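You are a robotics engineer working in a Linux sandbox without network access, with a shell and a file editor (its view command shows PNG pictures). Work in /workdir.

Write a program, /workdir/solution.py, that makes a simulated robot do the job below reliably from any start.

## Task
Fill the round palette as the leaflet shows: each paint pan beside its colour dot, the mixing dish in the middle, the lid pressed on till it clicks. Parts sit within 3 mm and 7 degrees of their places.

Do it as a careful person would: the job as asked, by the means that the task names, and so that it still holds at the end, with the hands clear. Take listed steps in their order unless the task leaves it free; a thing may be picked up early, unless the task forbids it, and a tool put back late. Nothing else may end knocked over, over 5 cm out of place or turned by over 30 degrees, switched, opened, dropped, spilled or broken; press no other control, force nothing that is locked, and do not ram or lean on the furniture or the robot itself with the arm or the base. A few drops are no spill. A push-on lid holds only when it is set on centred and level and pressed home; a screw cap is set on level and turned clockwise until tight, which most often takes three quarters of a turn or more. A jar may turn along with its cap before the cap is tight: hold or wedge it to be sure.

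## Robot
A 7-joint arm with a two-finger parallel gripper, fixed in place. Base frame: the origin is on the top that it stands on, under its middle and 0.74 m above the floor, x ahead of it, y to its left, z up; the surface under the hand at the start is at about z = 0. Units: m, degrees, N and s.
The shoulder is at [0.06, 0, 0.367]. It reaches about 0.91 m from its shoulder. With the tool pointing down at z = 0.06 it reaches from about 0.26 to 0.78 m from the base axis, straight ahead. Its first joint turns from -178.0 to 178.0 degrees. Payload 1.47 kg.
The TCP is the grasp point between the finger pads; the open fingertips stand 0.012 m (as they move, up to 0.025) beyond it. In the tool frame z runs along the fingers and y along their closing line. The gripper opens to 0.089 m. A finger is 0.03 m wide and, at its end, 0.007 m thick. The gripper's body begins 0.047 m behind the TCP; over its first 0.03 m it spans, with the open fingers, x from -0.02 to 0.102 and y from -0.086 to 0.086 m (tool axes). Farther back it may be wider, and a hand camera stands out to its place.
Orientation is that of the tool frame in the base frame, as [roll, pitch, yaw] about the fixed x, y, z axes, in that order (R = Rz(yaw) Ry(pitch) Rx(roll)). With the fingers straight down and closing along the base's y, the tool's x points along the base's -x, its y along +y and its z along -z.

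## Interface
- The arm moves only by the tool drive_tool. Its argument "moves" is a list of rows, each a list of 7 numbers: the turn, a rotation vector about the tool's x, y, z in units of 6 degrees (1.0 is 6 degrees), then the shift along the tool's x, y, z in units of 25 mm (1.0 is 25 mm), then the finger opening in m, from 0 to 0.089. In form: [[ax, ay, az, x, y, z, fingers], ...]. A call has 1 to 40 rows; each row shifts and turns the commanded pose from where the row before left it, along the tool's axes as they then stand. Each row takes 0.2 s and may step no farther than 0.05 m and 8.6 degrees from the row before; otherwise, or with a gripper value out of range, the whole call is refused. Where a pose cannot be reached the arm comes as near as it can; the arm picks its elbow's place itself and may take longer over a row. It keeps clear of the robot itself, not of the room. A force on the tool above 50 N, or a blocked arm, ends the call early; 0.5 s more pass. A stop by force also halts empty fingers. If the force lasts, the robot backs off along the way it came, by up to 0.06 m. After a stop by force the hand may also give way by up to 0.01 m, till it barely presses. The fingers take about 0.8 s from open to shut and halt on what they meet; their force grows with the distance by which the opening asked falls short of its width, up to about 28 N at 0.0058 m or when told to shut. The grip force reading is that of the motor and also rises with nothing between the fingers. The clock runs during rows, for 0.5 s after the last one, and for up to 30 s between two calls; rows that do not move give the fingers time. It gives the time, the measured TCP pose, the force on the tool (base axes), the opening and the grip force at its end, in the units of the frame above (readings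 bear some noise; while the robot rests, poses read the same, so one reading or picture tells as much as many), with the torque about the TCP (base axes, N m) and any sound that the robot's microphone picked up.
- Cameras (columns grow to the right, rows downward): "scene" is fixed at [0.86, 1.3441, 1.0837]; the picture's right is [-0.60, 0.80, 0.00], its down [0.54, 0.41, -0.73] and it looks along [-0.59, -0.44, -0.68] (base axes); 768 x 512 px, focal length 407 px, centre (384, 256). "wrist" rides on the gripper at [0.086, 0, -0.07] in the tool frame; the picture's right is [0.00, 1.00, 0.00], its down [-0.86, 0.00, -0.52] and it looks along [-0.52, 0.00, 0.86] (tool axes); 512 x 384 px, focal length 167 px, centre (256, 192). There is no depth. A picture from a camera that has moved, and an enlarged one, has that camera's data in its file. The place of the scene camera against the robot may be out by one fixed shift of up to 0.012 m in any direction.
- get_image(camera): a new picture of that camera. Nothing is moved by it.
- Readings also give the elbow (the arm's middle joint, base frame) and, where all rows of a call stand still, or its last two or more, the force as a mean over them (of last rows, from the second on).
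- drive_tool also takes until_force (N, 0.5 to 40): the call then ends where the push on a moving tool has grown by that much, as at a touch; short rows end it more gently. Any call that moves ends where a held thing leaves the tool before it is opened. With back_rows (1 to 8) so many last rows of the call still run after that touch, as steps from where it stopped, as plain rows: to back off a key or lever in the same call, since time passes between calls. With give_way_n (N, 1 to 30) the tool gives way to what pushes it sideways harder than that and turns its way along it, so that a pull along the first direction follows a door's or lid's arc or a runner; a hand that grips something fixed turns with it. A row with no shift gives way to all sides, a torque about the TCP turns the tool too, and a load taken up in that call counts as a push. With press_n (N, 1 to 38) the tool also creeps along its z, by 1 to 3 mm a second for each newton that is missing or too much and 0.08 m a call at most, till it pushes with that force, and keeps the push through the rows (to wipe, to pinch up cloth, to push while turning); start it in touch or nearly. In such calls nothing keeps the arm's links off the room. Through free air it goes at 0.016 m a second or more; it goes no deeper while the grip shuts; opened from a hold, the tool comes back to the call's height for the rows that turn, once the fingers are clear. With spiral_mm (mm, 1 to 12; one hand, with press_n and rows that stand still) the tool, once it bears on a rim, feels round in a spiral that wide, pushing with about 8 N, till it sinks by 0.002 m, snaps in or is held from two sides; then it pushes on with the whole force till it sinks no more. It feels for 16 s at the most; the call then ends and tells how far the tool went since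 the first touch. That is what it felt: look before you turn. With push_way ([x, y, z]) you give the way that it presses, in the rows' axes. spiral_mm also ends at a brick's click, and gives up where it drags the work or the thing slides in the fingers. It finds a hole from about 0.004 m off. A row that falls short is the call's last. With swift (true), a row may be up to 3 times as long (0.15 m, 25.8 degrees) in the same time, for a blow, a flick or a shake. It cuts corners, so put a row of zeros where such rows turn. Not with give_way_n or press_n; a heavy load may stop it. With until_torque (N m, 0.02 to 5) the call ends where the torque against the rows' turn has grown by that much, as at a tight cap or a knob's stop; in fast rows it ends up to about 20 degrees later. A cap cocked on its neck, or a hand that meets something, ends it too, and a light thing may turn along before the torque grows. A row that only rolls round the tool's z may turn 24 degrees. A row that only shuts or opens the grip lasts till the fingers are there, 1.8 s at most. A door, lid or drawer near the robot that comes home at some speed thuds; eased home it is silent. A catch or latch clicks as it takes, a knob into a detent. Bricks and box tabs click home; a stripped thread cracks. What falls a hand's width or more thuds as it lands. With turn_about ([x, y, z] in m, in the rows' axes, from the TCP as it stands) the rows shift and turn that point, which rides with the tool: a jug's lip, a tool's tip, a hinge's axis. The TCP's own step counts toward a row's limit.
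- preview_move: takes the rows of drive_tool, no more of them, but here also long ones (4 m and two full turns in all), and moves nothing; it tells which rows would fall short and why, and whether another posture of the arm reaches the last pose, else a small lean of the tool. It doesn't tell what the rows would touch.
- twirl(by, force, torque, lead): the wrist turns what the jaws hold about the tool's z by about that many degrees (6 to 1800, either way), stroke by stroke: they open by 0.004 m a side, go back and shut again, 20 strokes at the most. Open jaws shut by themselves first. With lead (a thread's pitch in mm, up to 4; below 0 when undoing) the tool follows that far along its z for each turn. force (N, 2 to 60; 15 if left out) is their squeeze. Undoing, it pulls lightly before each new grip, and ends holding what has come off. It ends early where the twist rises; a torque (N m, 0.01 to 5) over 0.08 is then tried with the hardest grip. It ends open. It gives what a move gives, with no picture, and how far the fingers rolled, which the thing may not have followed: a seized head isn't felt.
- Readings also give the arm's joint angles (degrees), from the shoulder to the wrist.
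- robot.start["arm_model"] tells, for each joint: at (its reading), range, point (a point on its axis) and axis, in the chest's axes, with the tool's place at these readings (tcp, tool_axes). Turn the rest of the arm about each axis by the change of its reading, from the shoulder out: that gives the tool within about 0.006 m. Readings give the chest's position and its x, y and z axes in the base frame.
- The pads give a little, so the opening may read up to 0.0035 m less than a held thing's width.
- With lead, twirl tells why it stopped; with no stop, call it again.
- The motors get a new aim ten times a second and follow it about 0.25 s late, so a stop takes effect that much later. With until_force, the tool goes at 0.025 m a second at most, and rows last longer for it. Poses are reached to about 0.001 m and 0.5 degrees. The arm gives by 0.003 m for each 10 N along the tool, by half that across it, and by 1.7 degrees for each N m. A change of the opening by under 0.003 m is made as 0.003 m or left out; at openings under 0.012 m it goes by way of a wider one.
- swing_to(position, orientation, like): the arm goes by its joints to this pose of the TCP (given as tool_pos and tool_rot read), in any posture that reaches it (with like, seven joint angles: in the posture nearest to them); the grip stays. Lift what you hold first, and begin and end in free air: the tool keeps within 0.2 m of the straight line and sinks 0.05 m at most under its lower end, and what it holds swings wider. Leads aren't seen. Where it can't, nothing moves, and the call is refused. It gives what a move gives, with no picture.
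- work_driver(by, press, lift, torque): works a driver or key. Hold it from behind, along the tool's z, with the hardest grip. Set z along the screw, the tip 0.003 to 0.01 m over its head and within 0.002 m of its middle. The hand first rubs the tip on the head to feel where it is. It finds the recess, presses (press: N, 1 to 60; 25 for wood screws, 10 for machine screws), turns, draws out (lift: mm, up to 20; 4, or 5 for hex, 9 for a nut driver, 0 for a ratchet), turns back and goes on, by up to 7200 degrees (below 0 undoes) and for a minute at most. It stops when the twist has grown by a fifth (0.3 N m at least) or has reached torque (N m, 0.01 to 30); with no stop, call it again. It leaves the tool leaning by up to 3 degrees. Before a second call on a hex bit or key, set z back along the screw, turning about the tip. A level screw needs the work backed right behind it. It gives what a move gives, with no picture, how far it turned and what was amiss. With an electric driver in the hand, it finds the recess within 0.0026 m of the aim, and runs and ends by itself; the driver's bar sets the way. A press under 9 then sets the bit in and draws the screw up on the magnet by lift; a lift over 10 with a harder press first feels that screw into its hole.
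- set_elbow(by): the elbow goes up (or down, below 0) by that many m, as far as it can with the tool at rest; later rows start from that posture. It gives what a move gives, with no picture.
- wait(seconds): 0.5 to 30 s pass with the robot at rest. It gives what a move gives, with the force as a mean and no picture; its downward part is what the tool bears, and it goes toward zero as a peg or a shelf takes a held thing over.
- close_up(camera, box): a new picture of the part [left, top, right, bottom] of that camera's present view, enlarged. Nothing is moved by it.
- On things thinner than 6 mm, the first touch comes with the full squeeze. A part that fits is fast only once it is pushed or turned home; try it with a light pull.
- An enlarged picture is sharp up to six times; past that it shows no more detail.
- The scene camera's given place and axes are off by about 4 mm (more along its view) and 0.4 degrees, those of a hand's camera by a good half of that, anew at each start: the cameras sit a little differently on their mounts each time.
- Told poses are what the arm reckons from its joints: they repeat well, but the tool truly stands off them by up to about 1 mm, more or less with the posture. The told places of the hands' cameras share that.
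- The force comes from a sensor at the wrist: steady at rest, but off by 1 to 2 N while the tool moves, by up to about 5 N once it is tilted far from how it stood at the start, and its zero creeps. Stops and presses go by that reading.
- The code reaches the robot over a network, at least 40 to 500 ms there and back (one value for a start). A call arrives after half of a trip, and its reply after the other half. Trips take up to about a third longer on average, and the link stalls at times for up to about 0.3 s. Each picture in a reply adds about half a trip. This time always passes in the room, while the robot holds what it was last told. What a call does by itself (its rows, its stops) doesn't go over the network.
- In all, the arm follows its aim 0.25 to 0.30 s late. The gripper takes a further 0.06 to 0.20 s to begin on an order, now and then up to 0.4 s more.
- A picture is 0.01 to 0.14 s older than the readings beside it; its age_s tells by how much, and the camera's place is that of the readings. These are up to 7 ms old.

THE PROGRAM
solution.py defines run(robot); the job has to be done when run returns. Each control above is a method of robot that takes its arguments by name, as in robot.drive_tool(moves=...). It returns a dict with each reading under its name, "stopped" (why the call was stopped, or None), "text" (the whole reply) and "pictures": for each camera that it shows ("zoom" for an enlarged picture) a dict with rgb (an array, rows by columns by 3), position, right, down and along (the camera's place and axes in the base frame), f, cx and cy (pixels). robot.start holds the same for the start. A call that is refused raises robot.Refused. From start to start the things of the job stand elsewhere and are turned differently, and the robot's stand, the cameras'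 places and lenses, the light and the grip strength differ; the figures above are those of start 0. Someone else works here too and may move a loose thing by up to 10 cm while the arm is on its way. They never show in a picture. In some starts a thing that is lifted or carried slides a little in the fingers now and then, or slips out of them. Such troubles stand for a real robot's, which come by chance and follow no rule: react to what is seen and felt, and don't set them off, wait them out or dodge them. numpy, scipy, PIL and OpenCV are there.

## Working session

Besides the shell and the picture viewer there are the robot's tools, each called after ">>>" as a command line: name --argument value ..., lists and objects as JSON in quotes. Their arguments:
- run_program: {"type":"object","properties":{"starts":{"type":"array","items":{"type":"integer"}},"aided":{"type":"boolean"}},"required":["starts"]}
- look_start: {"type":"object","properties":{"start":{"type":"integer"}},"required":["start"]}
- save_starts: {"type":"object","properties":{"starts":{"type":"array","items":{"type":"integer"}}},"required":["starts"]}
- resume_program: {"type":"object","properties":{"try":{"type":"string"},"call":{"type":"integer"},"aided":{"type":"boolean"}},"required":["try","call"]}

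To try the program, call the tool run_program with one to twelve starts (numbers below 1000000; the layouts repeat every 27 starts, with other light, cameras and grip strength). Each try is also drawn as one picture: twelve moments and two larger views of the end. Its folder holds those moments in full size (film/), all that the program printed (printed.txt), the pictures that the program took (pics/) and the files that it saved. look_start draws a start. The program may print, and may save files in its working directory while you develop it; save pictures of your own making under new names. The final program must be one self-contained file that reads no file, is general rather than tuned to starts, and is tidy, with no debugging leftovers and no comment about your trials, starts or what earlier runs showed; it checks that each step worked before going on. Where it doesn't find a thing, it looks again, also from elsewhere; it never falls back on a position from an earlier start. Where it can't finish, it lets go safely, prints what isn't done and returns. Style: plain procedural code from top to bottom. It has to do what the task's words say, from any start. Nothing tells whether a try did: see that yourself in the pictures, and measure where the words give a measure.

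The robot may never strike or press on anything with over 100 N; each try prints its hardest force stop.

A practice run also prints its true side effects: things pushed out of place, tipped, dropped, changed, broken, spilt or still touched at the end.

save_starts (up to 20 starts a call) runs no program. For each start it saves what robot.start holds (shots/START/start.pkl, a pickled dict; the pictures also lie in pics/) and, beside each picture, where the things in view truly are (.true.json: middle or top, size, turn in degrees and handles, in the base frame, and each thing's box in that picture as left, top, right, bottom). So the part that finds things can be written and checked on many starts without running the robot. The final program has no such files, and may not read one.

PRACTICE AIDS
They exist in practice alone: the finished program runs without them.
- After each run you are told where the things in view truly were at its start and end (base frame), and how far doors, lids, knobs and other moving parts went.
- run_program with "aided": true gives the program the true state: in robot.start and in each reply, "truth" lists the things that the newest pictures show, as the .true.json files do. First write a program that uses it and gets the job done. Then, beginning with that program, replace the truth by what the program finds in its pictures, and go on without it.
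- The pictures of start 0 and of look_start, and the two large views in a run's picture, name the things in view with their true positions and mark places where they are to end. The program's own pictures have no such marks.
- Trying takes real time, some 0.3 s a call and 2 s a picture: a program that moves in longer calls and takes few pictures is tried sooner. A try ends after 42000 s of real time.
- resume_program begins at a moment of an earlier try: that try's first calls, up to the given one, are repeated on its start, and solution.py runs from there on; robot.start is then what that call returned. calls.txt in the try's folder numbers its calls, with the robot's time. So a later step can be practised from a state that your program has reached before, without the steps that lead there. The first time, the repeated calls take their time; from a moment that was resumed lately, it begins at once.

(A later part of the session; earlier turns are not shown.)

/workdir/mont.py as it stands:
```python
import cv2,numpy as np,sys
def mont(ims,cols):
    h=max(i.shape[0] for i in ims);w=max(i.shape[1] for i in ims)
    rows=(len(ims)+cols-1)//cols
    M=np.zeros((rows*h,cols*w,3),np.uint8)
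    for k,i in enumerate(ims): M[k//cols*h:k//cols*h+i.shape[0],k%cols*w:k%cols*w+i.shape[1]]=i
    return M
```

```bash
cd /workdir; cat > lib.py <<'E'
import numpy as np, cv2, pickle, time
from scipy.spatial.transform import Rotation as Rot
np.set_printoptions(precision=4,suppress=True,linewidth=170)
ARM={}
def rotv(v): return Rot.from_rotvec(v).as_matrix()
def learn_arm(start):
    m=start['arm_model']
    ARM['at']=np.radians(m['at']);ARM['lo'],ARM['hi']=np.radians(m['range']).T
    c=np.array(start['chest position'])
    ARM['P']=np.array(m['point'])+c;A=np.array(m['axis']);ARM['A']=A/np.linalg.norm(A,axis=1)[:,None]
    ARM['T']=np.array(m['tcp'])+c;ARM['R']=Rot.from_matrix(np.array(m['tool_axes']).T).as_matrix()
def fk(Q):
    n=len(Q);R=np.tile(np.eye(3),(n,1,1));t=np.zeros((n,3));P=np.zeros((n,7,3));A=np.zeros((n,7,3))
    for j in range(7):
        P[:,j]=R@ARM['P'][j]+t;A[:,j]=R@ARM['A'][j]
        R=R@rotv((Q[:,j]-ARM['at'][j])[:,None]*ARM['A'][j]);t=P[:,j]-R@ARM['P'][j]
    return R@ARM['T']+t,R@ARM['R'],P,A
def ik(p,R,Q,it=40,margin=np.radians(12)):
    Q=Q.copy();lo,hi=ARM['lo']+margin,ARM['hi']-margin
    for k in range(it):
        t,Rt,P,A=fk(Q)
        e=np.c_[p-t,0.3*Rot.from_matrix(R@Rt.transpose(0,2,1)).as_rotvec()]
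        J=np.concatenate([np.cross(A,t[:,None]-P),0.3*A],2).transpose(0,2,1)
        Ji=J.transpose(0,2,1)@np.linalg.inv(J@J.transpose(0,2,1)+2e-4*np.eye(6))
        g=np.zeros_like(Q);g[:,2]=-0.2*Q[:,2];g+=3*(np.clip(Q,lo,hi)-Q)
        if k>it-6: g*=0
        d=(Ji@(e-(J@g[...,None])[...,0])[...,None])[...,0]+g
        d*=np.minimum(1,0.4/(np.abs(d).max(1)+1e-9))[:,None]
        Q=np.clip(Q+d,ARM['lo']+.02,ARM['hi']-.02)
    return Q,np.linalg.norm(e,axis=1)
def seed(p,R):
    az=np.arctan2(p[:,1],p[:,0]-0.06)
    j7=(az-np.arctan2(R[:,1,0],R[:,0,0])+np.pi)%(2*np.pi)-np.pi
    Q=np.tile(np.radians([0,20,0,120,0,40,0.]),(len(p),1));Q[:,0]=az;Q[:,6]=j7
    return Q
def pose(r): return np.array(r['tool_pos']), Rot.from_euler('xyz', r['tool_rot'], degrees=True).as_matrix()
def down(yaw,pitch=0):
    "tool x points along yaw (deg); pitch>0 raises the camera side"
    c,s=np.cos(np.radians(yaw)),np.sin(np.radians(yaw))
    return np.array([[c,s,0],[s,-c,0],[0,0,-1.]])@rotv([0,np.radians(pitch),0])
def rows_to(p,R,p1,R1,op,step=0.04,ang=8.0):
    rv=Rot.from_matrix(R.T@R1).as_rotvec()
    n=int(max(1,np.ceil(np.linalg.norm(p1-p)/step),np.ceil(np.degrees(np.linalg.norm(rv))/ang)))
    rows=[];Rk=R
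    for k in range(n):
        d=Rk.T@(p1-p)/n
        rows.append([*(np.degrees(rv)/n/6),*(d/0.025),op])
        Rk=Rk@Rot.from_rotvec(rv/n).as_matrix()
    return [[float(x) for x in r] for r in rows]
def proj(pic,P):
    d=np.asarray(P)-pic['position']
    z=d@pic['along']
    return np.stack([pic['cx']+pic['f']*(d@pic['right'])/z,pic['cy']+pic['f']*(d@pic['down'])/z],-1)
def ray(pic,uv):
    uv=np.asarray(uv,float)
    return np.asarray(pic['along'])+(uv[...,:1]-pic['cx'])/pic['f']*np.asarray(pic['right'])+(uv[...,1:]-pic['cy'])/pic['f']*np.asarray(pic['down'])
def onz(pic,uv,z):
    d=ray(pic,uv);return pic['position']+d*((z-pic['position'][2])/d[...,2:])
class H:
    def __init__(s,robot):
        s.robot=robot;s.r=robot.start;learn_arm(robot.start);s.log=[];s.op=0.089
        s.T={t['name']:t for t in robot.start.get('truth',[])}
        s.cam=(np.array([0.086,0,-0.07]),)
    def upd(s,r,tag=''):
        s.r=r
        for t in r.get('truth',[]): s.T[t['name']]=t
        print(tag,r['time'],r['tool_pos'],r['tool_rot'],'F',r['wrist_force'],r['moment'],'op',r['opening'],r['grasp_force'],'q',r['joint angles'],r['stopped'],{k:v for k,v in r.items() if k not in('stopped','text','time','tool_pos','tool_rot','wrist_force','moment','opening','grasp_force','joint angles','elbow',"joints allow a turn about the tool's z of",'chest position','chest axes','truth','pictures')})
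        return r
    def go(s,p1,R1=None,op=None,step=0.04,**kw):
        p,R=pose(s.r)
        if op is not None: s.op=op
        return s.upd(s.robot.drive_tool(moves=rows_to(p,R,np.array(p1,float),R if R1 is None else R1,s.op,step),**kw),'go')
    def swing(s,p,R):
        p=np.array(p,float)
        Q,e=ik(p[None],R[None],seed(p[None],R[None]))
        print('plan',np.degrees(Q[0]).round(1),e)
        return s.upd(s.robot.swing_to(position=p.tolist(),orientation=Rot.from_matrix(R).as_euler('xyz',degrees=True).tolist(),like=np.degrees(Q[0]).tolist()),'swing')
    def shot(s,tag,P=None,half=None,cam='wrist'):
        if P is None: r=s.robot.get_image(camera=cam);pic=r['pictures'][cam]
        else:
            if cam=='wrist':
                p,R=pose(s.r)
                pic=dict(position=p+R@[0.086,0,-0.07],right=R[:,1],down=R@[-.857,0,-.515],along=R@[-.515,0,.857],f=166.6,cx=256,cy=192);a=4/3
            else: pic=s.robot.start['pictures']['scene'];a=1.5
            u,v=proj(pic,P)
            r=s.robot.close_up(camera=cam,box=[float(u-half*a),float(v-half),float(u+half*a),float(v+half)]);pic=r['pictures']['zoom']
        for t in r.get('truth',[]): s.T[t['name']]=t
        s.log.append(dict(tag=tag,pic=pic,r={k:v for k,v in s.r.items() if k!='pictures'},T=dict(s.T)))
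        return pic
    def save(s): pickle.dump(s.log,open('log.pkl','wb'))
E
cat > ex.py <<'E'
def run(robot):
    h=H(robot)
    c=np.array(h.T['round palette']['centre'])
    try:
        for yaw in (-60,0,60,120,170):
            R=down(yaw)
            h.swing(c+[0,0,0.13]-0.02*R[:,0],R)
            h.shot('pal',c,120)
            for k in (0,):
                h.shot('palz',c+0.06*R[:,0],50)
        for yaw,pt,p in ((90,20,[0.06,-0.33,0.2]),(150,20,[0.36,-0.15,0.2]),(170,45,[0.36,-0.0,0.1]),(120,45,[0.3,-0.25,0.1]),(40,30,[-0.15,-0.25,0.16])):
            h.go(pose(h.r)[0]*[1,1,0]+[0,0,.25])
            h.swing(np.array(p)*[1,1,0]+[0,0,.25],down(yaw,pt))
            h.go(p)
            h.shot('plinth')
            h.shot('plinth',[0.06,0,0.1],80,'scene')
    finally: h.save()
E
cat lib.py ex.py > solution.py
```

```text
(no output)
```

>>> run_program --starts '[11]' --aided true

```text
start 11: the program ran to its end; ended at 48 s after 40 calls; force stops 0; side effects: none; picture: runs/005_start11/film.png
truly, at the start (base frame, m): yellow paint pan middle [0.495, -0.193, 0.018], turned -168.0 degrees; orange paint pan middle [0.105, -0.188, 0.018], turned 160.0 degrees; red paint pan middle [0.575, -0.278, 0.018], turned -175.0 degrees; pink paint pan middle [0.707, -0.197, 0.018], turned 8.0 degrees; purple paint pan middle [0.235, -0.145, 0.018], turned 19.0 degrees; blue paint pan middle [0.473, -0.425, 0.018], turned 123.0 degrees; teal paint pan middle [0.575, -0.193, 0.018], turned -168.0 degrees; green paint pan middle [0.04, -0.188, 0.018], turned 160.0 degrees; gold paint pan middle [0.477, -0.252, 0.018], turned -3.0 degrees; brown paint pan middle [0.646, -0.255, 0.018], turned -32.0 degrees; grey paint pan middle [-0.025,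 -0.188, 0.018], turned 172.0 degrees; black paint pan middle [0.57, -0.379, 0.018], turned -105.0 degrees; mixing dish middle [0.672, -0.457, 0.02], turned 76.0 degrees; clear palette lid middle [0.075, -0.343, 0.033], turned 180.0 degrees; round palette middle [0.33, -0.298, 0.018], turned -180.0 degrees; palette board middle [0.33, -0.298, 0.005], turned -180.0 degrees
truly, at the end (base frame, m): yellow paint pan middle [0.495, -0.193, 0.018], turned -168.0 degrees; orange paint pan middle [0.105, -0.188, 0.018], turned 160.0 degrees; red paint pan middle [0.575, -0.278, 0.018], turned -175.0 degrees; pink paint pan middle [0.707, -0.197, 0.018], turned 8.0 degrees; purple paint pan middle [0.235, -0.145, 0.018], turned 19.0 degrees; blue paint pan middle [0.473, -0.425, 0.018], turned 123.0 degrees; teal paint pan middle [0.575, -0.193, 0.018], turned -168.0 degrees; green paint pan middle [0.04, -0.188, 0.018], turned 160.0 degrees; gold paint pan middle [0.477, -0.252, 0.018], turned -3.0 degrees; brown paint pan middle [0.646, -0.255, 0.018], turned -32.0 degrees; grey paint pan middle [-0.025, -0.188, 0.018], turned 172.0 degrees; black paint pan middle [0.57, -0.379, 0.018], turned -105.0 degrees; mixing dish middle [0.672, -0.457, 0.02], turned 76.0 degrees; clear palette lid middle [0.075, -0.343, 0.033], turned 180.0 degrees; ink pot rack middle [-0.375, -0.073, 0.01], turned 180.0 degrees
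-0.01, 0.0] op 0.0889 0.1 q [-43.5, -7.1, -45.4, 134.0, -4.8, 71.0, -175.6] None {}
go 26.3 [0.0599, -0.33, 0.2004] [179.9, -20.3, 90.1] F [0.1, 0.1, 0.2] [-0.03, 0.02, 0.01] op 0.0889 0.1 q [7.7, -6.2, -97.2, 136.8, -6.3, 62.9, -174.7] None {}
go 27.4 [0.0602, -0.3301, 0.2498] [-180.0, -20.0, 90.1] F [0.0, 0.1, -0.1] [-0.02, 0.0, 0.0] op 0.0889 0.1 q [-14.6, -16.4, -72.4, 133.3, -14.1, 72.8, -167.0] None {}
plan [ -16.9   -3.8  -10.1  132.7    0.4   71.  -173.9] [0.0171]
swing 29.8 [0.359, -0.1512, 0.2497] [179.8, -20.1, 150.0] F [0.4, 0.0, 0.0] [0.0, 0.06, 0.01] op 0.0889 0.1 q [10.6, -4.7, -37.6, 132.7, -1.5, 71.1, -175.6] None {}
go 31.7 [0.3601, -0.1487, 0.1999] [179.8, -20.1, 150.1] F [0.2, -0.1, 0.1] [0.01, 0.02, -0.01] op 0.0889 0.1 q [71.5, -11.1, -97.6, 135.9, -9.9, 63.2, -168.3] None {}
go 32.9 [0.3604, -0.1488, 0.2504] [179.9, -19.9, 150.0] F [0.2, -0.3, 0.3] [0.03, 0.03, -0.02] op 0.0889 0.1 q [53.0, -18.8, -76.6, 132.3, -15.2, 73.2, -162.4] None {}
plan [ -24.8   12.3   22.1  119.5    1.6   93.7 -171.8] [0.]
swing 35.7 [0.36, 0.0003, 0.2498] [-180.0, -45.2, 169.8] F [0.3, -0.9, 0.3] [0.08, 0.01, -0.1] op 0.0889 0.1 q [-24.2, 12.3, 21.5, 119.5, 1.8, 93.8, -171.8] None {}
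go 37.2 [0.3601, -0.0008, 0.0999] [-179.9, -45.2, 169.7] F [0.9, -0.4, 0.5] [0.03, 0.04, -0.03] op 0.0889 0.1 q [-22.0, 31.5, 18.7, 122.3, -4.0, 72.8, -168.9] None {}
go 38.8 [0.3596, -0.0001, 0.2503] [-180.0, -44.9, 169.8] F [0.5, -0.5, 0.4] [0.05, 0.03, -0.05] op 0.0889 0.0 q [-24.7, 12.1, 21.9, 119.7, 1.7, 93.6, -171.8] None {}
plan [ -68.4   20.1   19.4  108.8    2.3   96.3 -168.1] [0.]
swing 40.6 [0.2993, -0.2497, 0.2498] [-180.0, -45.1, 119.9] F [0.4, 0.2, 0.3] [-0.06, 0.03, 0.05] op 0.0889 0.1 q [-67.7, 19.9, 18.5, 108.9, 2.6, 96.3, -168.3] None {}
go 42.0 [0.3009, -0.2505, 0.0999] [-180.0, -45.1, 120.1] F [0.2, 0.4, 0.4] [-0.09, 0.0, 0.05] op 0.0889 0.0 q [-65.1, 37.1, 15.7, 111.3, -1.5, 77.3, -167.8] None {}
go 43.7 [0.3004, -0.2502, 0.2511] [-180.0, -44.9, 120.0] F [0.3, 0.3, 0.3] [-0.07, 0.03, 0.04] op 0.0889 0.0 q [-66.9, 19.8, 17.7, 108.7, 2.7, 96.5, -168.5] None {}
plan [-139.2    3.     6.6  126.1    3.4   80.8 -173.9] [0.0005]
swing 46.7 [-0.1497, -0.2505, 0.2502] [-180.0, -29.9, 40.2] F [-0.2, 0.1, -0.4] [-0.01, -0.04, -0.01] op 0.0889 0.1 q [-132.1, 2.9, -0.5, 126.1, 3.7, 80.7, -174.3] None {}
go 48.0 [-0.1499, -0.2502, 0.1594] [180.0, -30.0, 40.2] F [-0.1, 0.6, -0.4] [-0.07, -0.04, -0.04] op 0.0889 0.0 q [-135.0, 12.9, 2.6, 130.7, 3.5, 66.2, -174.7] None {}
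```

```bash
cd /workdir; ls runs/005_start11; head -12 runs/005_start11/printed.txt; cat >> mont.py <<'E'
import pickle
def load(run): return pickle.load(open(f'runs/{run}/log.pkl','rb'))
def bgr(e): return np.ascontiguousarray(e['pic']['rgb'][...,::-1])
E
python3 -c "
from mont import *
L=load('005_start11')
cv2.imwrite('m1.png',mont([bgr(e) for e in L[:10]],3))
cv2.imwrite('m2.png',mont([bgr(e) for e in L[10::2]]+[bgr(L[13])[:384,128:640]],3))
"
```

```text
calls.txt
film
film.png
log.pkl
pics
printed.txt
solution.py
plan [-47.2   3.8   0.  147.   -0.   29.2  12.8] [0.]
swing 3.4 [0.3196, -0.2805, 0.1478] [180.0, 0.1, -59.8] F [0.2, 0.0, 0.1] [0.0, 0.03, 0.0] op 0.0889 0.0 q [-44.0, 3.8, -3.2, 147.0, 0.6, 29.2, 12.2] None {}
plan [-50.    4.8   0.  145.7  -0.   29.5 -50. ] [0.]
swing 5.6 [0.3102, -0.2979, 0.1477] [180.0, 0.1, 0.1] F [0.1, 0.1, 0.1] [-0.02, 0.02, 0.0] op 0.0889 0.1 q [-47.9, 4.9, -2.1, 145.6, 0.3, 29.6, -50.3] None {}
plan [ -50.5    7.8    0.   141.6   -0.    30.6 -110.5] [0.]
swing 7.8 [0.32, -0.3159, 0.148] [180.0, 0.1, 60.1] F [0.1, 0.1, 0.0] [-0.01, 0.02, 0.0] op 0.0889 0.1 q [-51.9, 7.9, 1.4, 141.6, -0.6, 30.5, -110.2] None {}
plan [ -58.9    9.9   10.3  138.9   -3.4   31.4 -165.9] [0.]
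swing 9.8 [0.3401, -0.3157, 0.1478] [-179.9, 0.1, 119.9] F [0.0, -0.1, -0.1] [0.02, 0.0, 0.0] op 0.0889 0.1 q [-55.9, 9.8, 7.4, 138.9, -2.6, 31.3, -166.3] None {}
plan [-46.1   9.2   0.  139.6  -0.   31.1 143.9] [0.]
swing 16.9 [0.3496, -0.301, 0.1475] [179.9, 0.0, 170.1] F [0.0, 0.0, -0.4] [0.0, 0.0, -0.01] op 0.0889 0.1 q [-40.7, 9.3, -5.3, 139.7, 1.8, 31.2, 142.4] None {}
go 18.2 [0.3494, -0.301, 0.251] [179.9, 0.0, 170.1] F [-0.1, 0.1, -0.2] [-0.02, -0.01, -0.01] op 0.0889 0.1 q [-39.8, -4.1, -6.3, 134.9, -0.5, 49.2, 144.1] None {}
plan [ -75.5   -4.9  -14.2  133.8   -1.1   71.  -173.9] [0.0267]
```

View /workdir/m1.png

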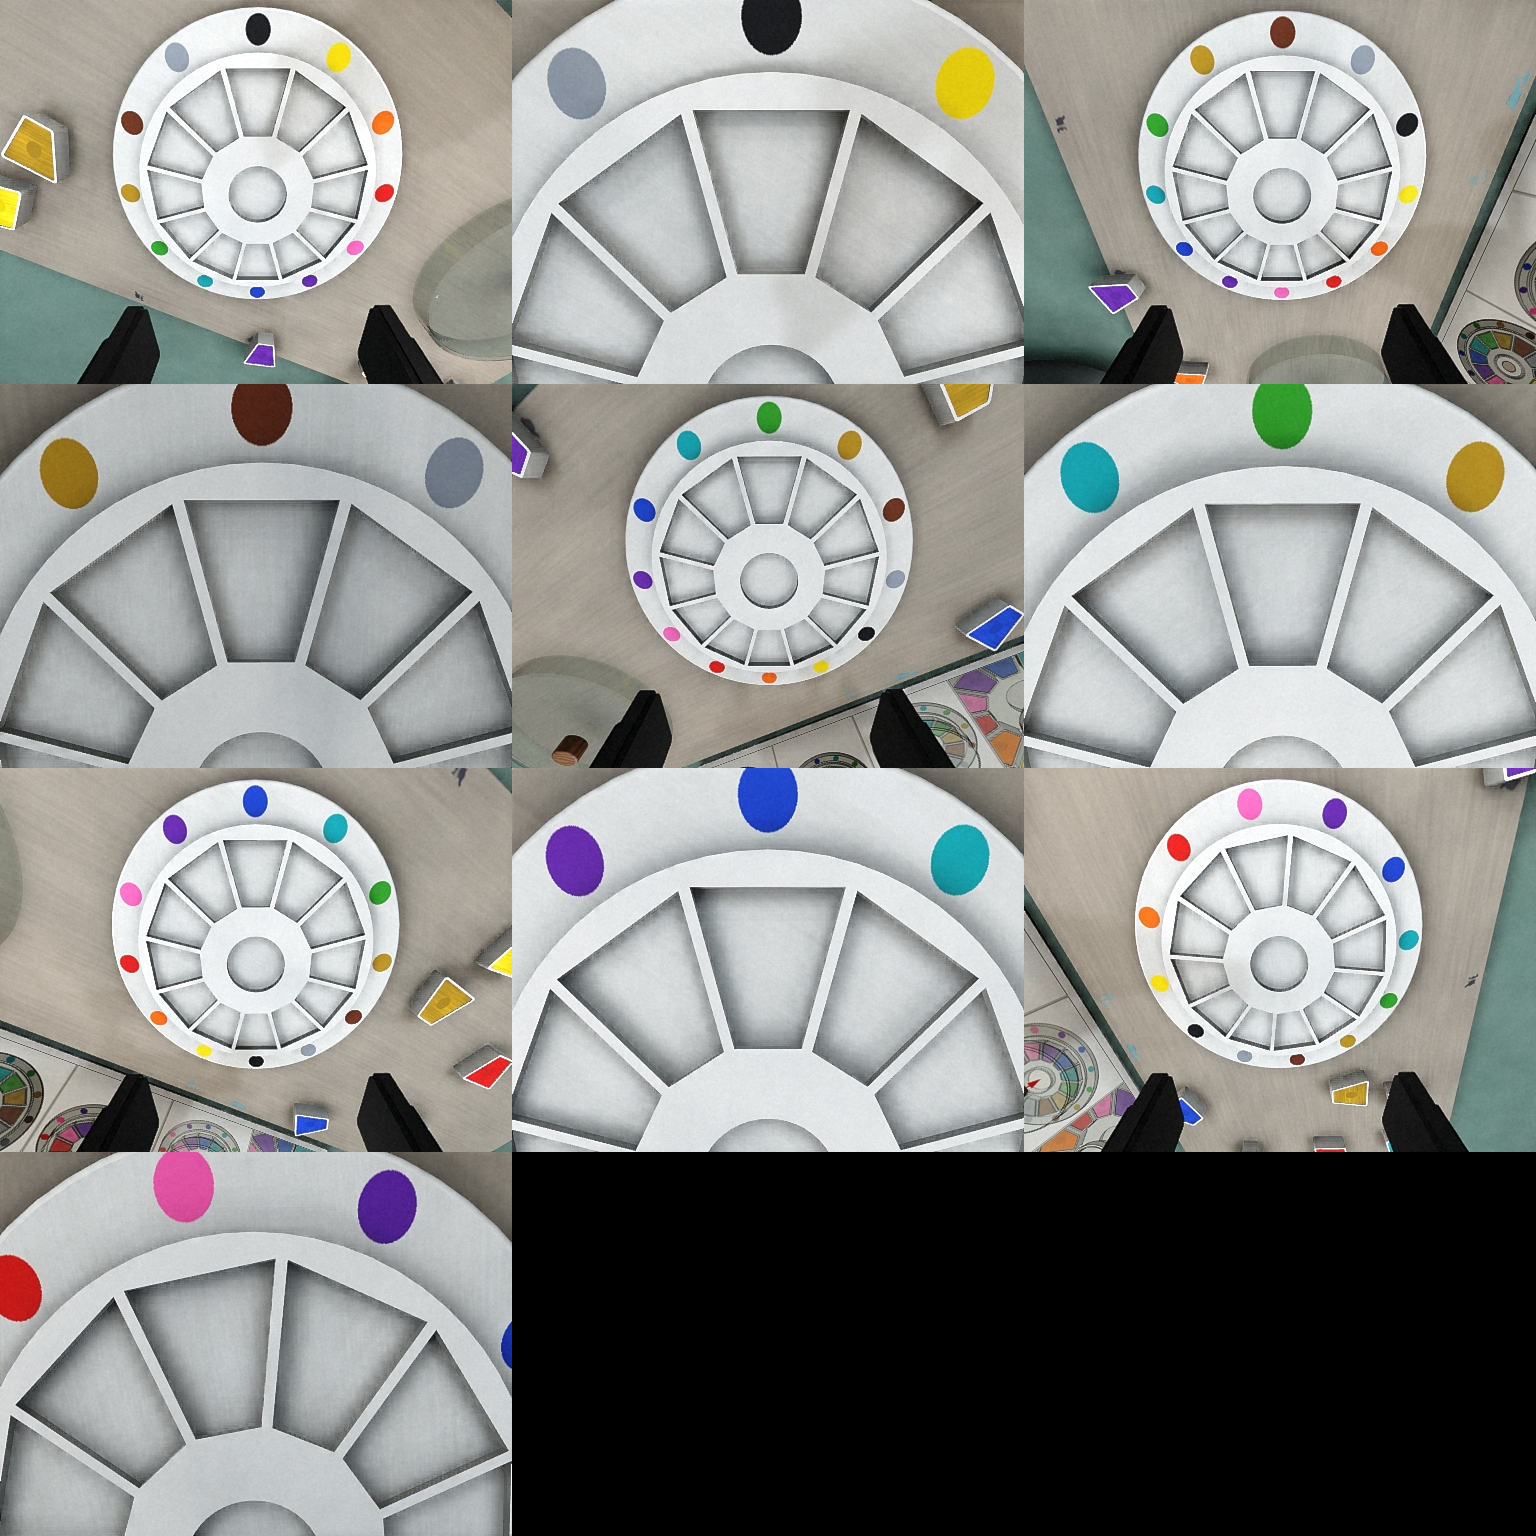

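View /workdir/m2.png

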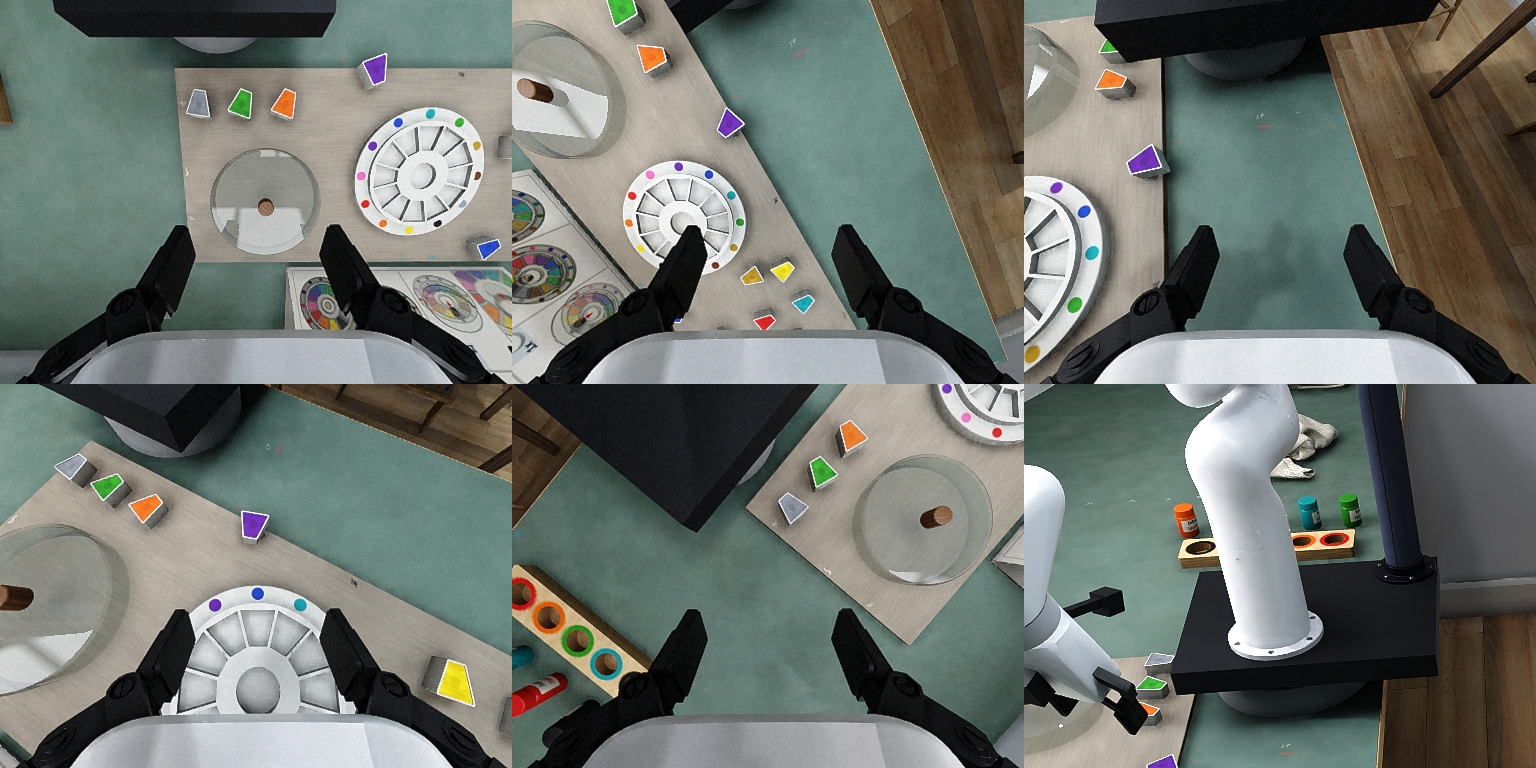

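```bash
cd /workdir; cat > m_pal.py <<'E'
from lib import *
from mont import *
from scipy.optimize import least_squares
L=load('005_start11')
c0=np.array([0.33,-0.298,0.018])
def fixcam(pic,x):
    B=np.array([pic['right'],pic['down'],pic['along']]).T
    B2=B@rotv(x[3:6]);q=dict(pic);q['position']=pic['position']+B@x[:3];q['right'],q['down'],q['along']=B2.T
    return q
def dot(x,k): 
    a=x[3]+np.radians(30*k);return np.array([x[0]+x[4]*np.cos(a),x[1]+x[4]*np.sin(a),x[2]])
x0=np.array([0.33,-0.298,0.018,0,0.096])
obs=[]
for i,e in enumerate(L[:10]):
    pic=e['pic'];im=pic['rgb'].astype(np.float32)
    for k in range(12):
        # rectified patch
        d=dot(x0,k);g=np.arange(-60,61)*0.00016
        P=np.stack(np.broadcast_arrays(d[0]+g[None],d[1]+g[:,None],d[2]),-1)
        uv=(proj(pic,P)-.5).astype(np.float32)
        if uv.min()<0 or uv[...,0].max()>511 or uv[...,1].max()>383: continue
        pa=cv2.remap(im,uv[...,0],uv[...,1],cv2.INTER_LINEAR)
        col=np.median(pa[55:66,55:66].reshape(-1,3),0)
        dd=np.linalg.norm(pa-col,axis=2);m=(dd<0.5*np.median(dd[dd>30])).astype(np.uint8)
        n,lab,st,ce=cv2.connectedComponentsWithStats(cv2.morphologyEx(m,cv2.MORPH_OPEN,np.ones((9,9))));l=lab[60,60]
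        r=np.sqrt(st[l,4]/np.pi)*.16
        if abs(r-6)>1.2: print('skip',i,k,r);continue
        obs.append((i,k,proj(pic,P[lab==l].mean(0)),r,col))
print(np.median([o[3] for o in obs]))
def res(x):
    return np.concatenate([(proj(fixcam(L[i]['pic'],x[5:]),dot(x,k))-uv)/L[i]['pic']['f']*200 for i,k,uv,_,_ in obs])
s=least_squares(res,np.r_[x0,np.zeros(6)],x_scale=.001,loss='soft_l1',f_scale=.2);print(s.x*1000,res(s.x).std())
r=res(s.x).reshape(-1,2)
for i in range(10): print(i,r[[o[0]==i for o in obs]].mean(0),r[[o[0]==i for o in obs]].std(0))
print(np.sqrt(np.diag(np.linalg.inv(s.jac.T@s.jac)))*1000*.15)
pickle.dump(s.x,open('x11.pkl','wb'))
# rectified views at candidate heights
x=s.x
out=[]
for i in (3,2):
  pic=fixcam(L[i]['pic'],x[5:])
  g=np.arange(0,760)*0.0002
  P=np.stack(np.broadcast_arrays(x[0]+0.11-g[:,None],x[1]+0.076-g[None],0.026),-1)
  uv=(proj(pic,P)-.5).astype(np.float32)
  out.append(cv2.remap(bgr(L[i]),uv[...,0],uv[...,1],cv2.INTER_CUBIC))
cv2.imwrite('m1.png',mont(out,2))
E
python3 m_pal.py
```

```text
skip 0 0 7.366855662682117
skip 0 1 7.2075081286943155
skip 0 8 7.217676261841351
skip 0 9 7.2452838827734745
skip 0 10 7.326926611654958
skip 0 11 7.366855662682117
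skip 1 9 7.383980842368636
skip 1 11 7.3955592401980965
skip 2 0 7.375699430167451
skip 2 1 7.313011366422179
skip 2 2 7.306322635114352
skip 2 7 10.922710337484562
skip 2 11 7.306322635114352
skip 3 1 7.384532606303079
skip 3 11 7.3096677658360205
skip 4 1 7.2317749514144705
skip 4 3 7.328594665543765
skip 4 4 7.287896970768472
skip 4 7 10.922710337484562
skip 4 8 10.898811045204361
skip 4 9 10.922710337484562
skip 5 1 7.287896970768472
skip 5 3 7.421407341625696
skip 6 2 7.258206348882767
skip 6 3 7.3135684845707365
skip 6 5 7.283423123219316
skip 6 9 10.883472981660317
skip 6 10 8.272920233622227
skip 6 11 9.037408462830228
skip 7 3 7.4054691729041
skip 7 5 7.3135684845707365
skip 8 0 10.922710337484562
skip 8 3 7.208638629544919
skip 8 4 7.283423123219316
skip 8 5 7.327482671809189
skip 8 6 7.366855662682117
skip 8 7 7.226138776486562
skip 8 11 10.679785438341524
6.850729429234992
[ 330.0573 -299.0942  -28.783   -61.0222   98.5502    3.2527  -27.9168   37.8595   -5.9791  -30.1669   55.6339] 0.1835938570368767
0 [ 0.0466 -0.1515] [0.0306 0.1823]
1 [nan nan] [nan nan]
2 [-0.0727 -0.0199] [0.0888 0.1082]
3 [nan nan] [nan nan]
4 [-0.1253  0.1274] [0.1142 0.2235]
5 [nan nan] [nan nan]
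6 [0.1553 0.1191] [0.1689 0.2229]
7 [nan nan] [nan nan]
8 [ 0.0571 -0.0509] [0.1542 0.1733]
9 [nan nan] [nan nan]
[ 0.0769  0.1038 51.7998 70.891  13.7956  5.2732 21.7922 25.5088  2.001  37.3604 60.4924]/workdir/m_pal.py:34: RuntimeWarning: Mean of empty slice.
  for i in range(10): print(i,r[[o[0]==i for o in obs]].mean(0),r[[o[0]==i for o in obs]].std(0))
numpy/_core/_methods.py:136: RuntimeWarning: invalid value encountered in divide
  ret = um.true_divide(
numpy/_core/_methods.py:222: RuntimeWarning: Degrees of freedom <= 0 for slice
  ret = _var(a, axis=axis, dtype=dtype, out=out, ddof=ddof,
numpy/_core/_methods.py:180: RuntimeWarning: invalid value encountered in divide
  arrmean = um.true_divide(arrmean, div, out=arrmean,
numpy/_core/_methods.py:211: RuntimeWarning: invalid value encountered in divide
  ret = um.true_divide(
```

View /workdir/m1.png

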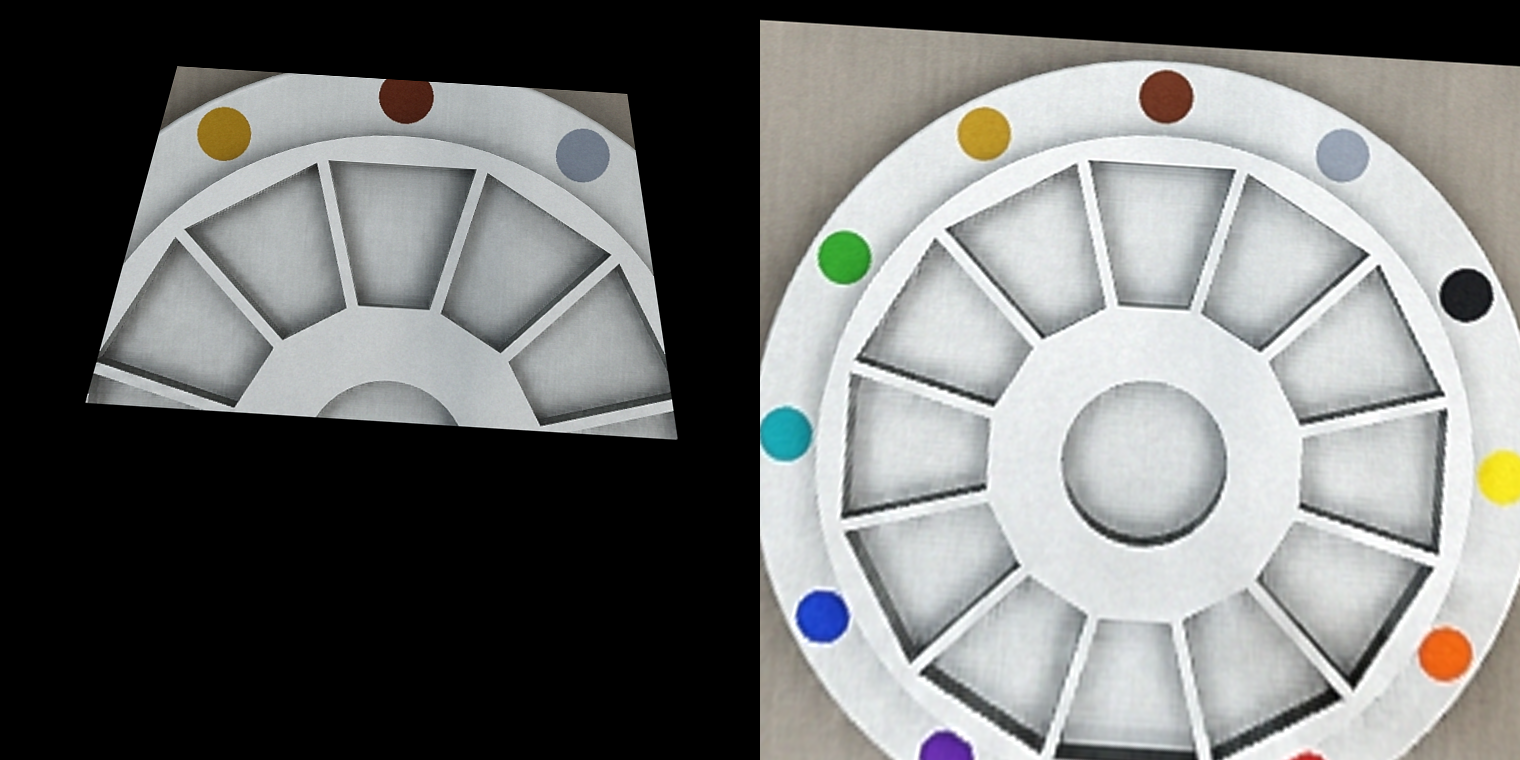

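```bash
cd /workdir; cat > m_pal.py <<'E'
from lib import *
from mont import *
from scipy.optimize import least_squares
L=[e for e in load('005_start11') if e['pic']['rgb'].shape[0]==384]
def fixcam(pic,x):
    B=np.array([pic['right'],pic['down'],pic['along']]).T
    B2=B@rotv(x[3:6]);q=dict(pic);q['position']=pic['position']+B@x[:3];q['right'],q['down'],q['along']=B2.T
    return q
def dot(x,k): 
    a=x[3]+np.radians(30*k);return np.array([x[0]+x[4]*np.cos(a),x[1]+x[4]*np.sin(a),x[2]])
x=np.r_[0.33,-0.298,0.018,0,0.096,np.zeros(6)]
for rep in range(3):
  obs=[]
  for i,e in enumerate(L):
    pic=fixcam(e['pic'],x[5:]);im=pic['rgb'].astype(np.float32)
    for k in range(12):
        d=dot(x,k);g=np.arange(-60,61)*0.00016
        P=np.stack(np.broadcast_arrays(d[0]+g[None],d[1]+g[:,None],d[2]),-1)
        uv=(proj(pic,P)-.5).astype(np.float32)
        if uv.min()<0 or uv[...,0].max()>511 or uv[...,1].max()>383: continue
        pa=cv2.remap(im,uv[...,0],uv[...,1],cv2.INTER_LINEAR)
        col=np.median(pa[55:66,55:66].reshape(-1,3),0)
        dd=np.linalg.norm(pa-col,axis=2)
        if (dd>30).sum()<100: continue
        m=(dd<0.5*np.median(dd[dd>30])).astype(np.uint8)
        n,lab,st,ce=cv2.connectedComponentsWithStats(cv2.morphologyEx(m,cv2.MORPH_OPEN,np.ones((9,9))));l=lab[60,60]
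        r=np.sqrt(st[l,4]/np.pi)*.16
        if abs(r-7)>.6: continue
        obs.append((i,k,proj(pic,P[lab==l].mean(0)),r,col))
  print(len(obs),np.median([o[3] for o in obs]))
  def res(x):
    return np.r_[np.concatenate([(proj(fixcam(L[i]['pic'],x[5:]),dot(x,k))-uv)/L[i]['pic']['f']*200 for i,k,uv,_,_ in obs]),x[5:8]/.002*.5,x[8:]/.004*.5,x[3]*1000]
  s=least_squares(res,x,x_scale=.001,loss='soft_l1',f_scale=.3);x=s.x;print(s.x*1000,res(s.x).std())
r=res(s.x)[:-7].reshape(-1,2)
for i in set(o[0] for o in obs): print(i,r[[o[0]==i for o in obs]].mean(0),r[[o[0]==i for o in obs]].std(0))
print(np.sqrt(np.diag(np.linalg.inv(s.jac.T@s.jac)))*1000*.3)
pickle.dump(s.x,open('x11.pkl','wb'))
out=[]
for i in (3,2):
  pic=fixcam(L[i]['pic'],x[5:])
  g=np.arange(0,1100)*0.0001
  P=np.stack(np.broadcast_arrays(x[0]+0.11-g[:,None],x[1]+0.035-g[None,:700],0.026),-1)
  uv=(proj(pic,P)-.5).astype(np.float32)
  out.append(cv2.remap(bgr(L[i]),uv[...,0],uv[...,1],cv2.INTER_CUBIC))
cv2.imwrite('m1.png',mont(out,2))
E
python3 m_pal.py
```

```text
80 7.008301206675707
[ 330.1549 -299.2818   20.9731   -0.3861   96.1495   -0.97     -2.3886    0.4674   -1.3474    1.3051    4.6434] 0.34158229387252964
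93 7.050916292195438
[ 330.1542 -299.3848   21.4426   -0.6191   96.1991   -0.9845   -2.3024    0.4608   -0.4594    1.2219    5.1563] 0.16039748068224544
93 7.027764312787877
[ 330.1552 -299.384    21.4456   -0.622    96.199    -0.9837   -2.304     0.4581   -0.4679    1.2239    5.1608] 0.1617320844540046
0 [ 0.0563 -0.0606] [0.0816 0.0574]
1 [ 0.0405 -0.0051] [0.166  0.0063]
2 [-0.0834 -0.0278] [0.0527 0.0823]
3 [-0.0943  0.0686] [0.0549 0.0154]
4 [-0.1216 -0.0528] [0.0681 0.0952]
5 [-0.2135  0.0217] [0.0611 0.0055]
6 [0.1326 0.2555] [0.0785 0.1198]
7 [0.1282 0.1564] [0.0929 0.0434]
8 [ 0.014  -0.1548] [0.0527 0.0836]
10 [-0.0121  0.0777] [0.0725 0.1293]
11 [-0.0453  0.0067] [0.1118 0.0876]
12 [ 0.0112 -0.0672] [0.1294 0.1609]
13 [ 0.168  -0.0395] [0.1329 0.0281]
14 [0.3434 0.2001] [0.1088 0.0545]
[0.0394 0.0373 0.1644 0.4284 0.0438 0.106  0.1926 0.1537 0.7481 0.3883 0.3599]
```

View /workdir/m1.png

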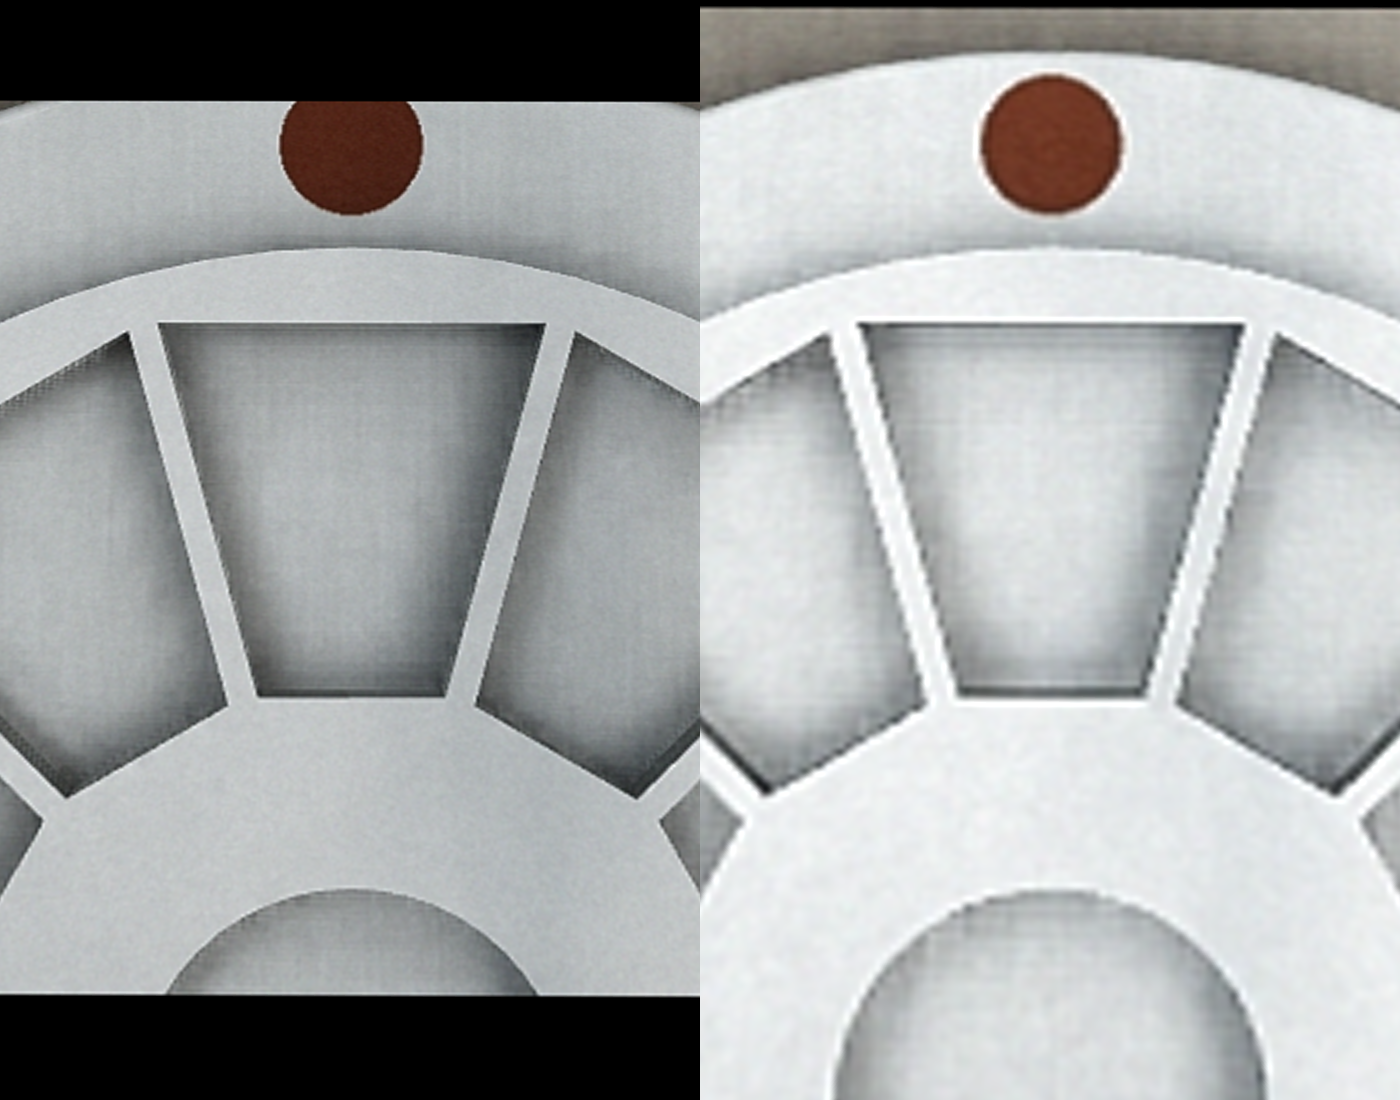

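```bash
cd /workdir; cat > tri.py <<'E'
from lib import *
from mont import *
def fixcam(pic,x):
    B=np.array([pic['right'],pic['down'],pic['along']]).T
    B2=B@rotv(x[3:6]);q=dict(pic);q['position']=pic['position']+B@x[:3];q['right'],q['down'],q['along']=B2.T
    return q
def tri(obs):
    A=np.zeros((3,3));b=np.zeros(3)
    for pic,uv in obs:
        d=ray(pic,uv);d/=np.linalg.norm(d);M=np.eye(3)-np.outer(d,d);A+=M;b+=M@pic['position']
    p=np.linalg.solve(A,b);return p,[np.round(proj(pic,p)-uv,1) for pic,uv in obs]
E
python3 -c "
from tri import *
L=load('005_start11');x=pickle.load(open('x11.pkl','rb'))
W=[fixcam(e['pic'],x[5:]) for e in L[10::2]];S=L[13]['pic']
print(tri([(W[0],(322,37)),(W[2],(1120-1024,62)),(W[3],(180,452-384))]))
print(tri([(W[0],(336,12)),(W[2],(1094-1024,26)),(W[3],(167,418-384))]))
print(tri([(W[0],(89,36)),(W[4],(697-512,532-384))]))
print(tri([(W[0],(79,10)),(W[4],(684-512,524-384))]))
for uv in ((1172,670),(1438,655),(1438,557),(1197,573),(1275,640),(1405,572)): print(onz(S,(uv[0]-1024+128,uv[1]-384),0.1))
"
cat > ex.py <<'E'
def run(robot):
    h=H(robot)
    try:
        # finger length by touch on the board
        p=np.array([0.21,-0.40,0.0]);p=np.array([0.42,-0.02,0.0])
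        R=down(0)
        h.swing(p+[0,0,0.2],R)
        for op in (0.089,0.07,0.056,0.046,0.036,0.02,0.0):
            h.go(p+[0,0,0.04],R,op);h.go(p+[0,0,0.04],R,op)
            h.shot('fing%d'%(op*1000),pose(h.r)[0]-[0,0,0.01],100)
            h.go(p+[0,0,0.005],step=0.002,until_force=3)
            h.upd(robot.wait(seconds=0.5),'wait')
        h.go(p+[0,0,0.1],R,0.046)
        h.shot('hand',pose(h.r)[0]+[0,0,0.1],45,'scene')
        h.go(p+[0,0,0.1],down(90),0.046)
        h.shot('hand',pose(h.r)[0]+[0,0,0.1],45,'scene')
        h.go(p+[0,0,0.1],down(15),0.046)
        h.shot('hand',pose(h.r)[0]+[0,0,0.1],45,'scene')
        t=h.T['yellow paint pan'];c=np.array(t['centre'])
        for yaw,pt in ((0,0),(60,30),(-100,30)):
            R=down(yaw,pt)
            h.swing(c+[0,0,0.1],R)
            h.go(c-0.05*R[:,2],R,0.089)
            h.shot('pan',c,40)
        t=h.T['mixing dish'];c=np.array(t['centre'])
        h.go(pose(h.r)[0]+[0,0,0.1])
        for yaw,pt in ((-30,25),(-70,25)):
            R=down(yaw,pt)
            h.swing(c-0.12*R[:,2],R)
            h.go(c-0.05*R[:,2],R,0.089)
            h.shot('dish',c,50)
            h.go(c-0.12*R[:,2],R,0.089)
        h.swing([0.45,-0.3,0.15],down(-30,0))
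        h.shot('dish',c,20)
        t=h.T['clear palette lid'];c=np.array(t['centre'])
        for yaw,pt in ((0,0),(-90,30),(-170,0)):
            R=down(yaw,pt)
            h.swing(c-0.13*R[:,2],R)
            h.shot('lid',c,110)
            h.shot('knob',c+[0,0,0.015],32)
    finally: h.save()
E
cat lib.py ex.py > solution.py
```

```text
(array([ 0.1389, -0.1336,  0.0725]), [array([1.7, 1.4]), array([ 2.1, -1.5]), array([-1. ,  0.3])])
(array([ 0.139 , -0.1303,  0.1026]), [array([0.4, 0.7]), array([1.1, 0.5]), array([-0.8, -0.9])])
(array([-0.1352, -0.1299,  0.0702]), [array([0.1, 0.2]), array([-0.1, -0.1])])
(array([-0.1369, -0.1116,  0.0749]), [array([1.4, 4.2]), array([-2.3, -2.5])])
[ 0.1177 -0.1354  0.1   ]
[0.1291 0.2165 0.1   ]
[-0.1494  0.2146  0.1   ]
[-0.1489 -0.1403  0.1   ]
[ 0.0593 -0.0066  0.1   ]
[-0.1094  0.1662  0.1   ]
```

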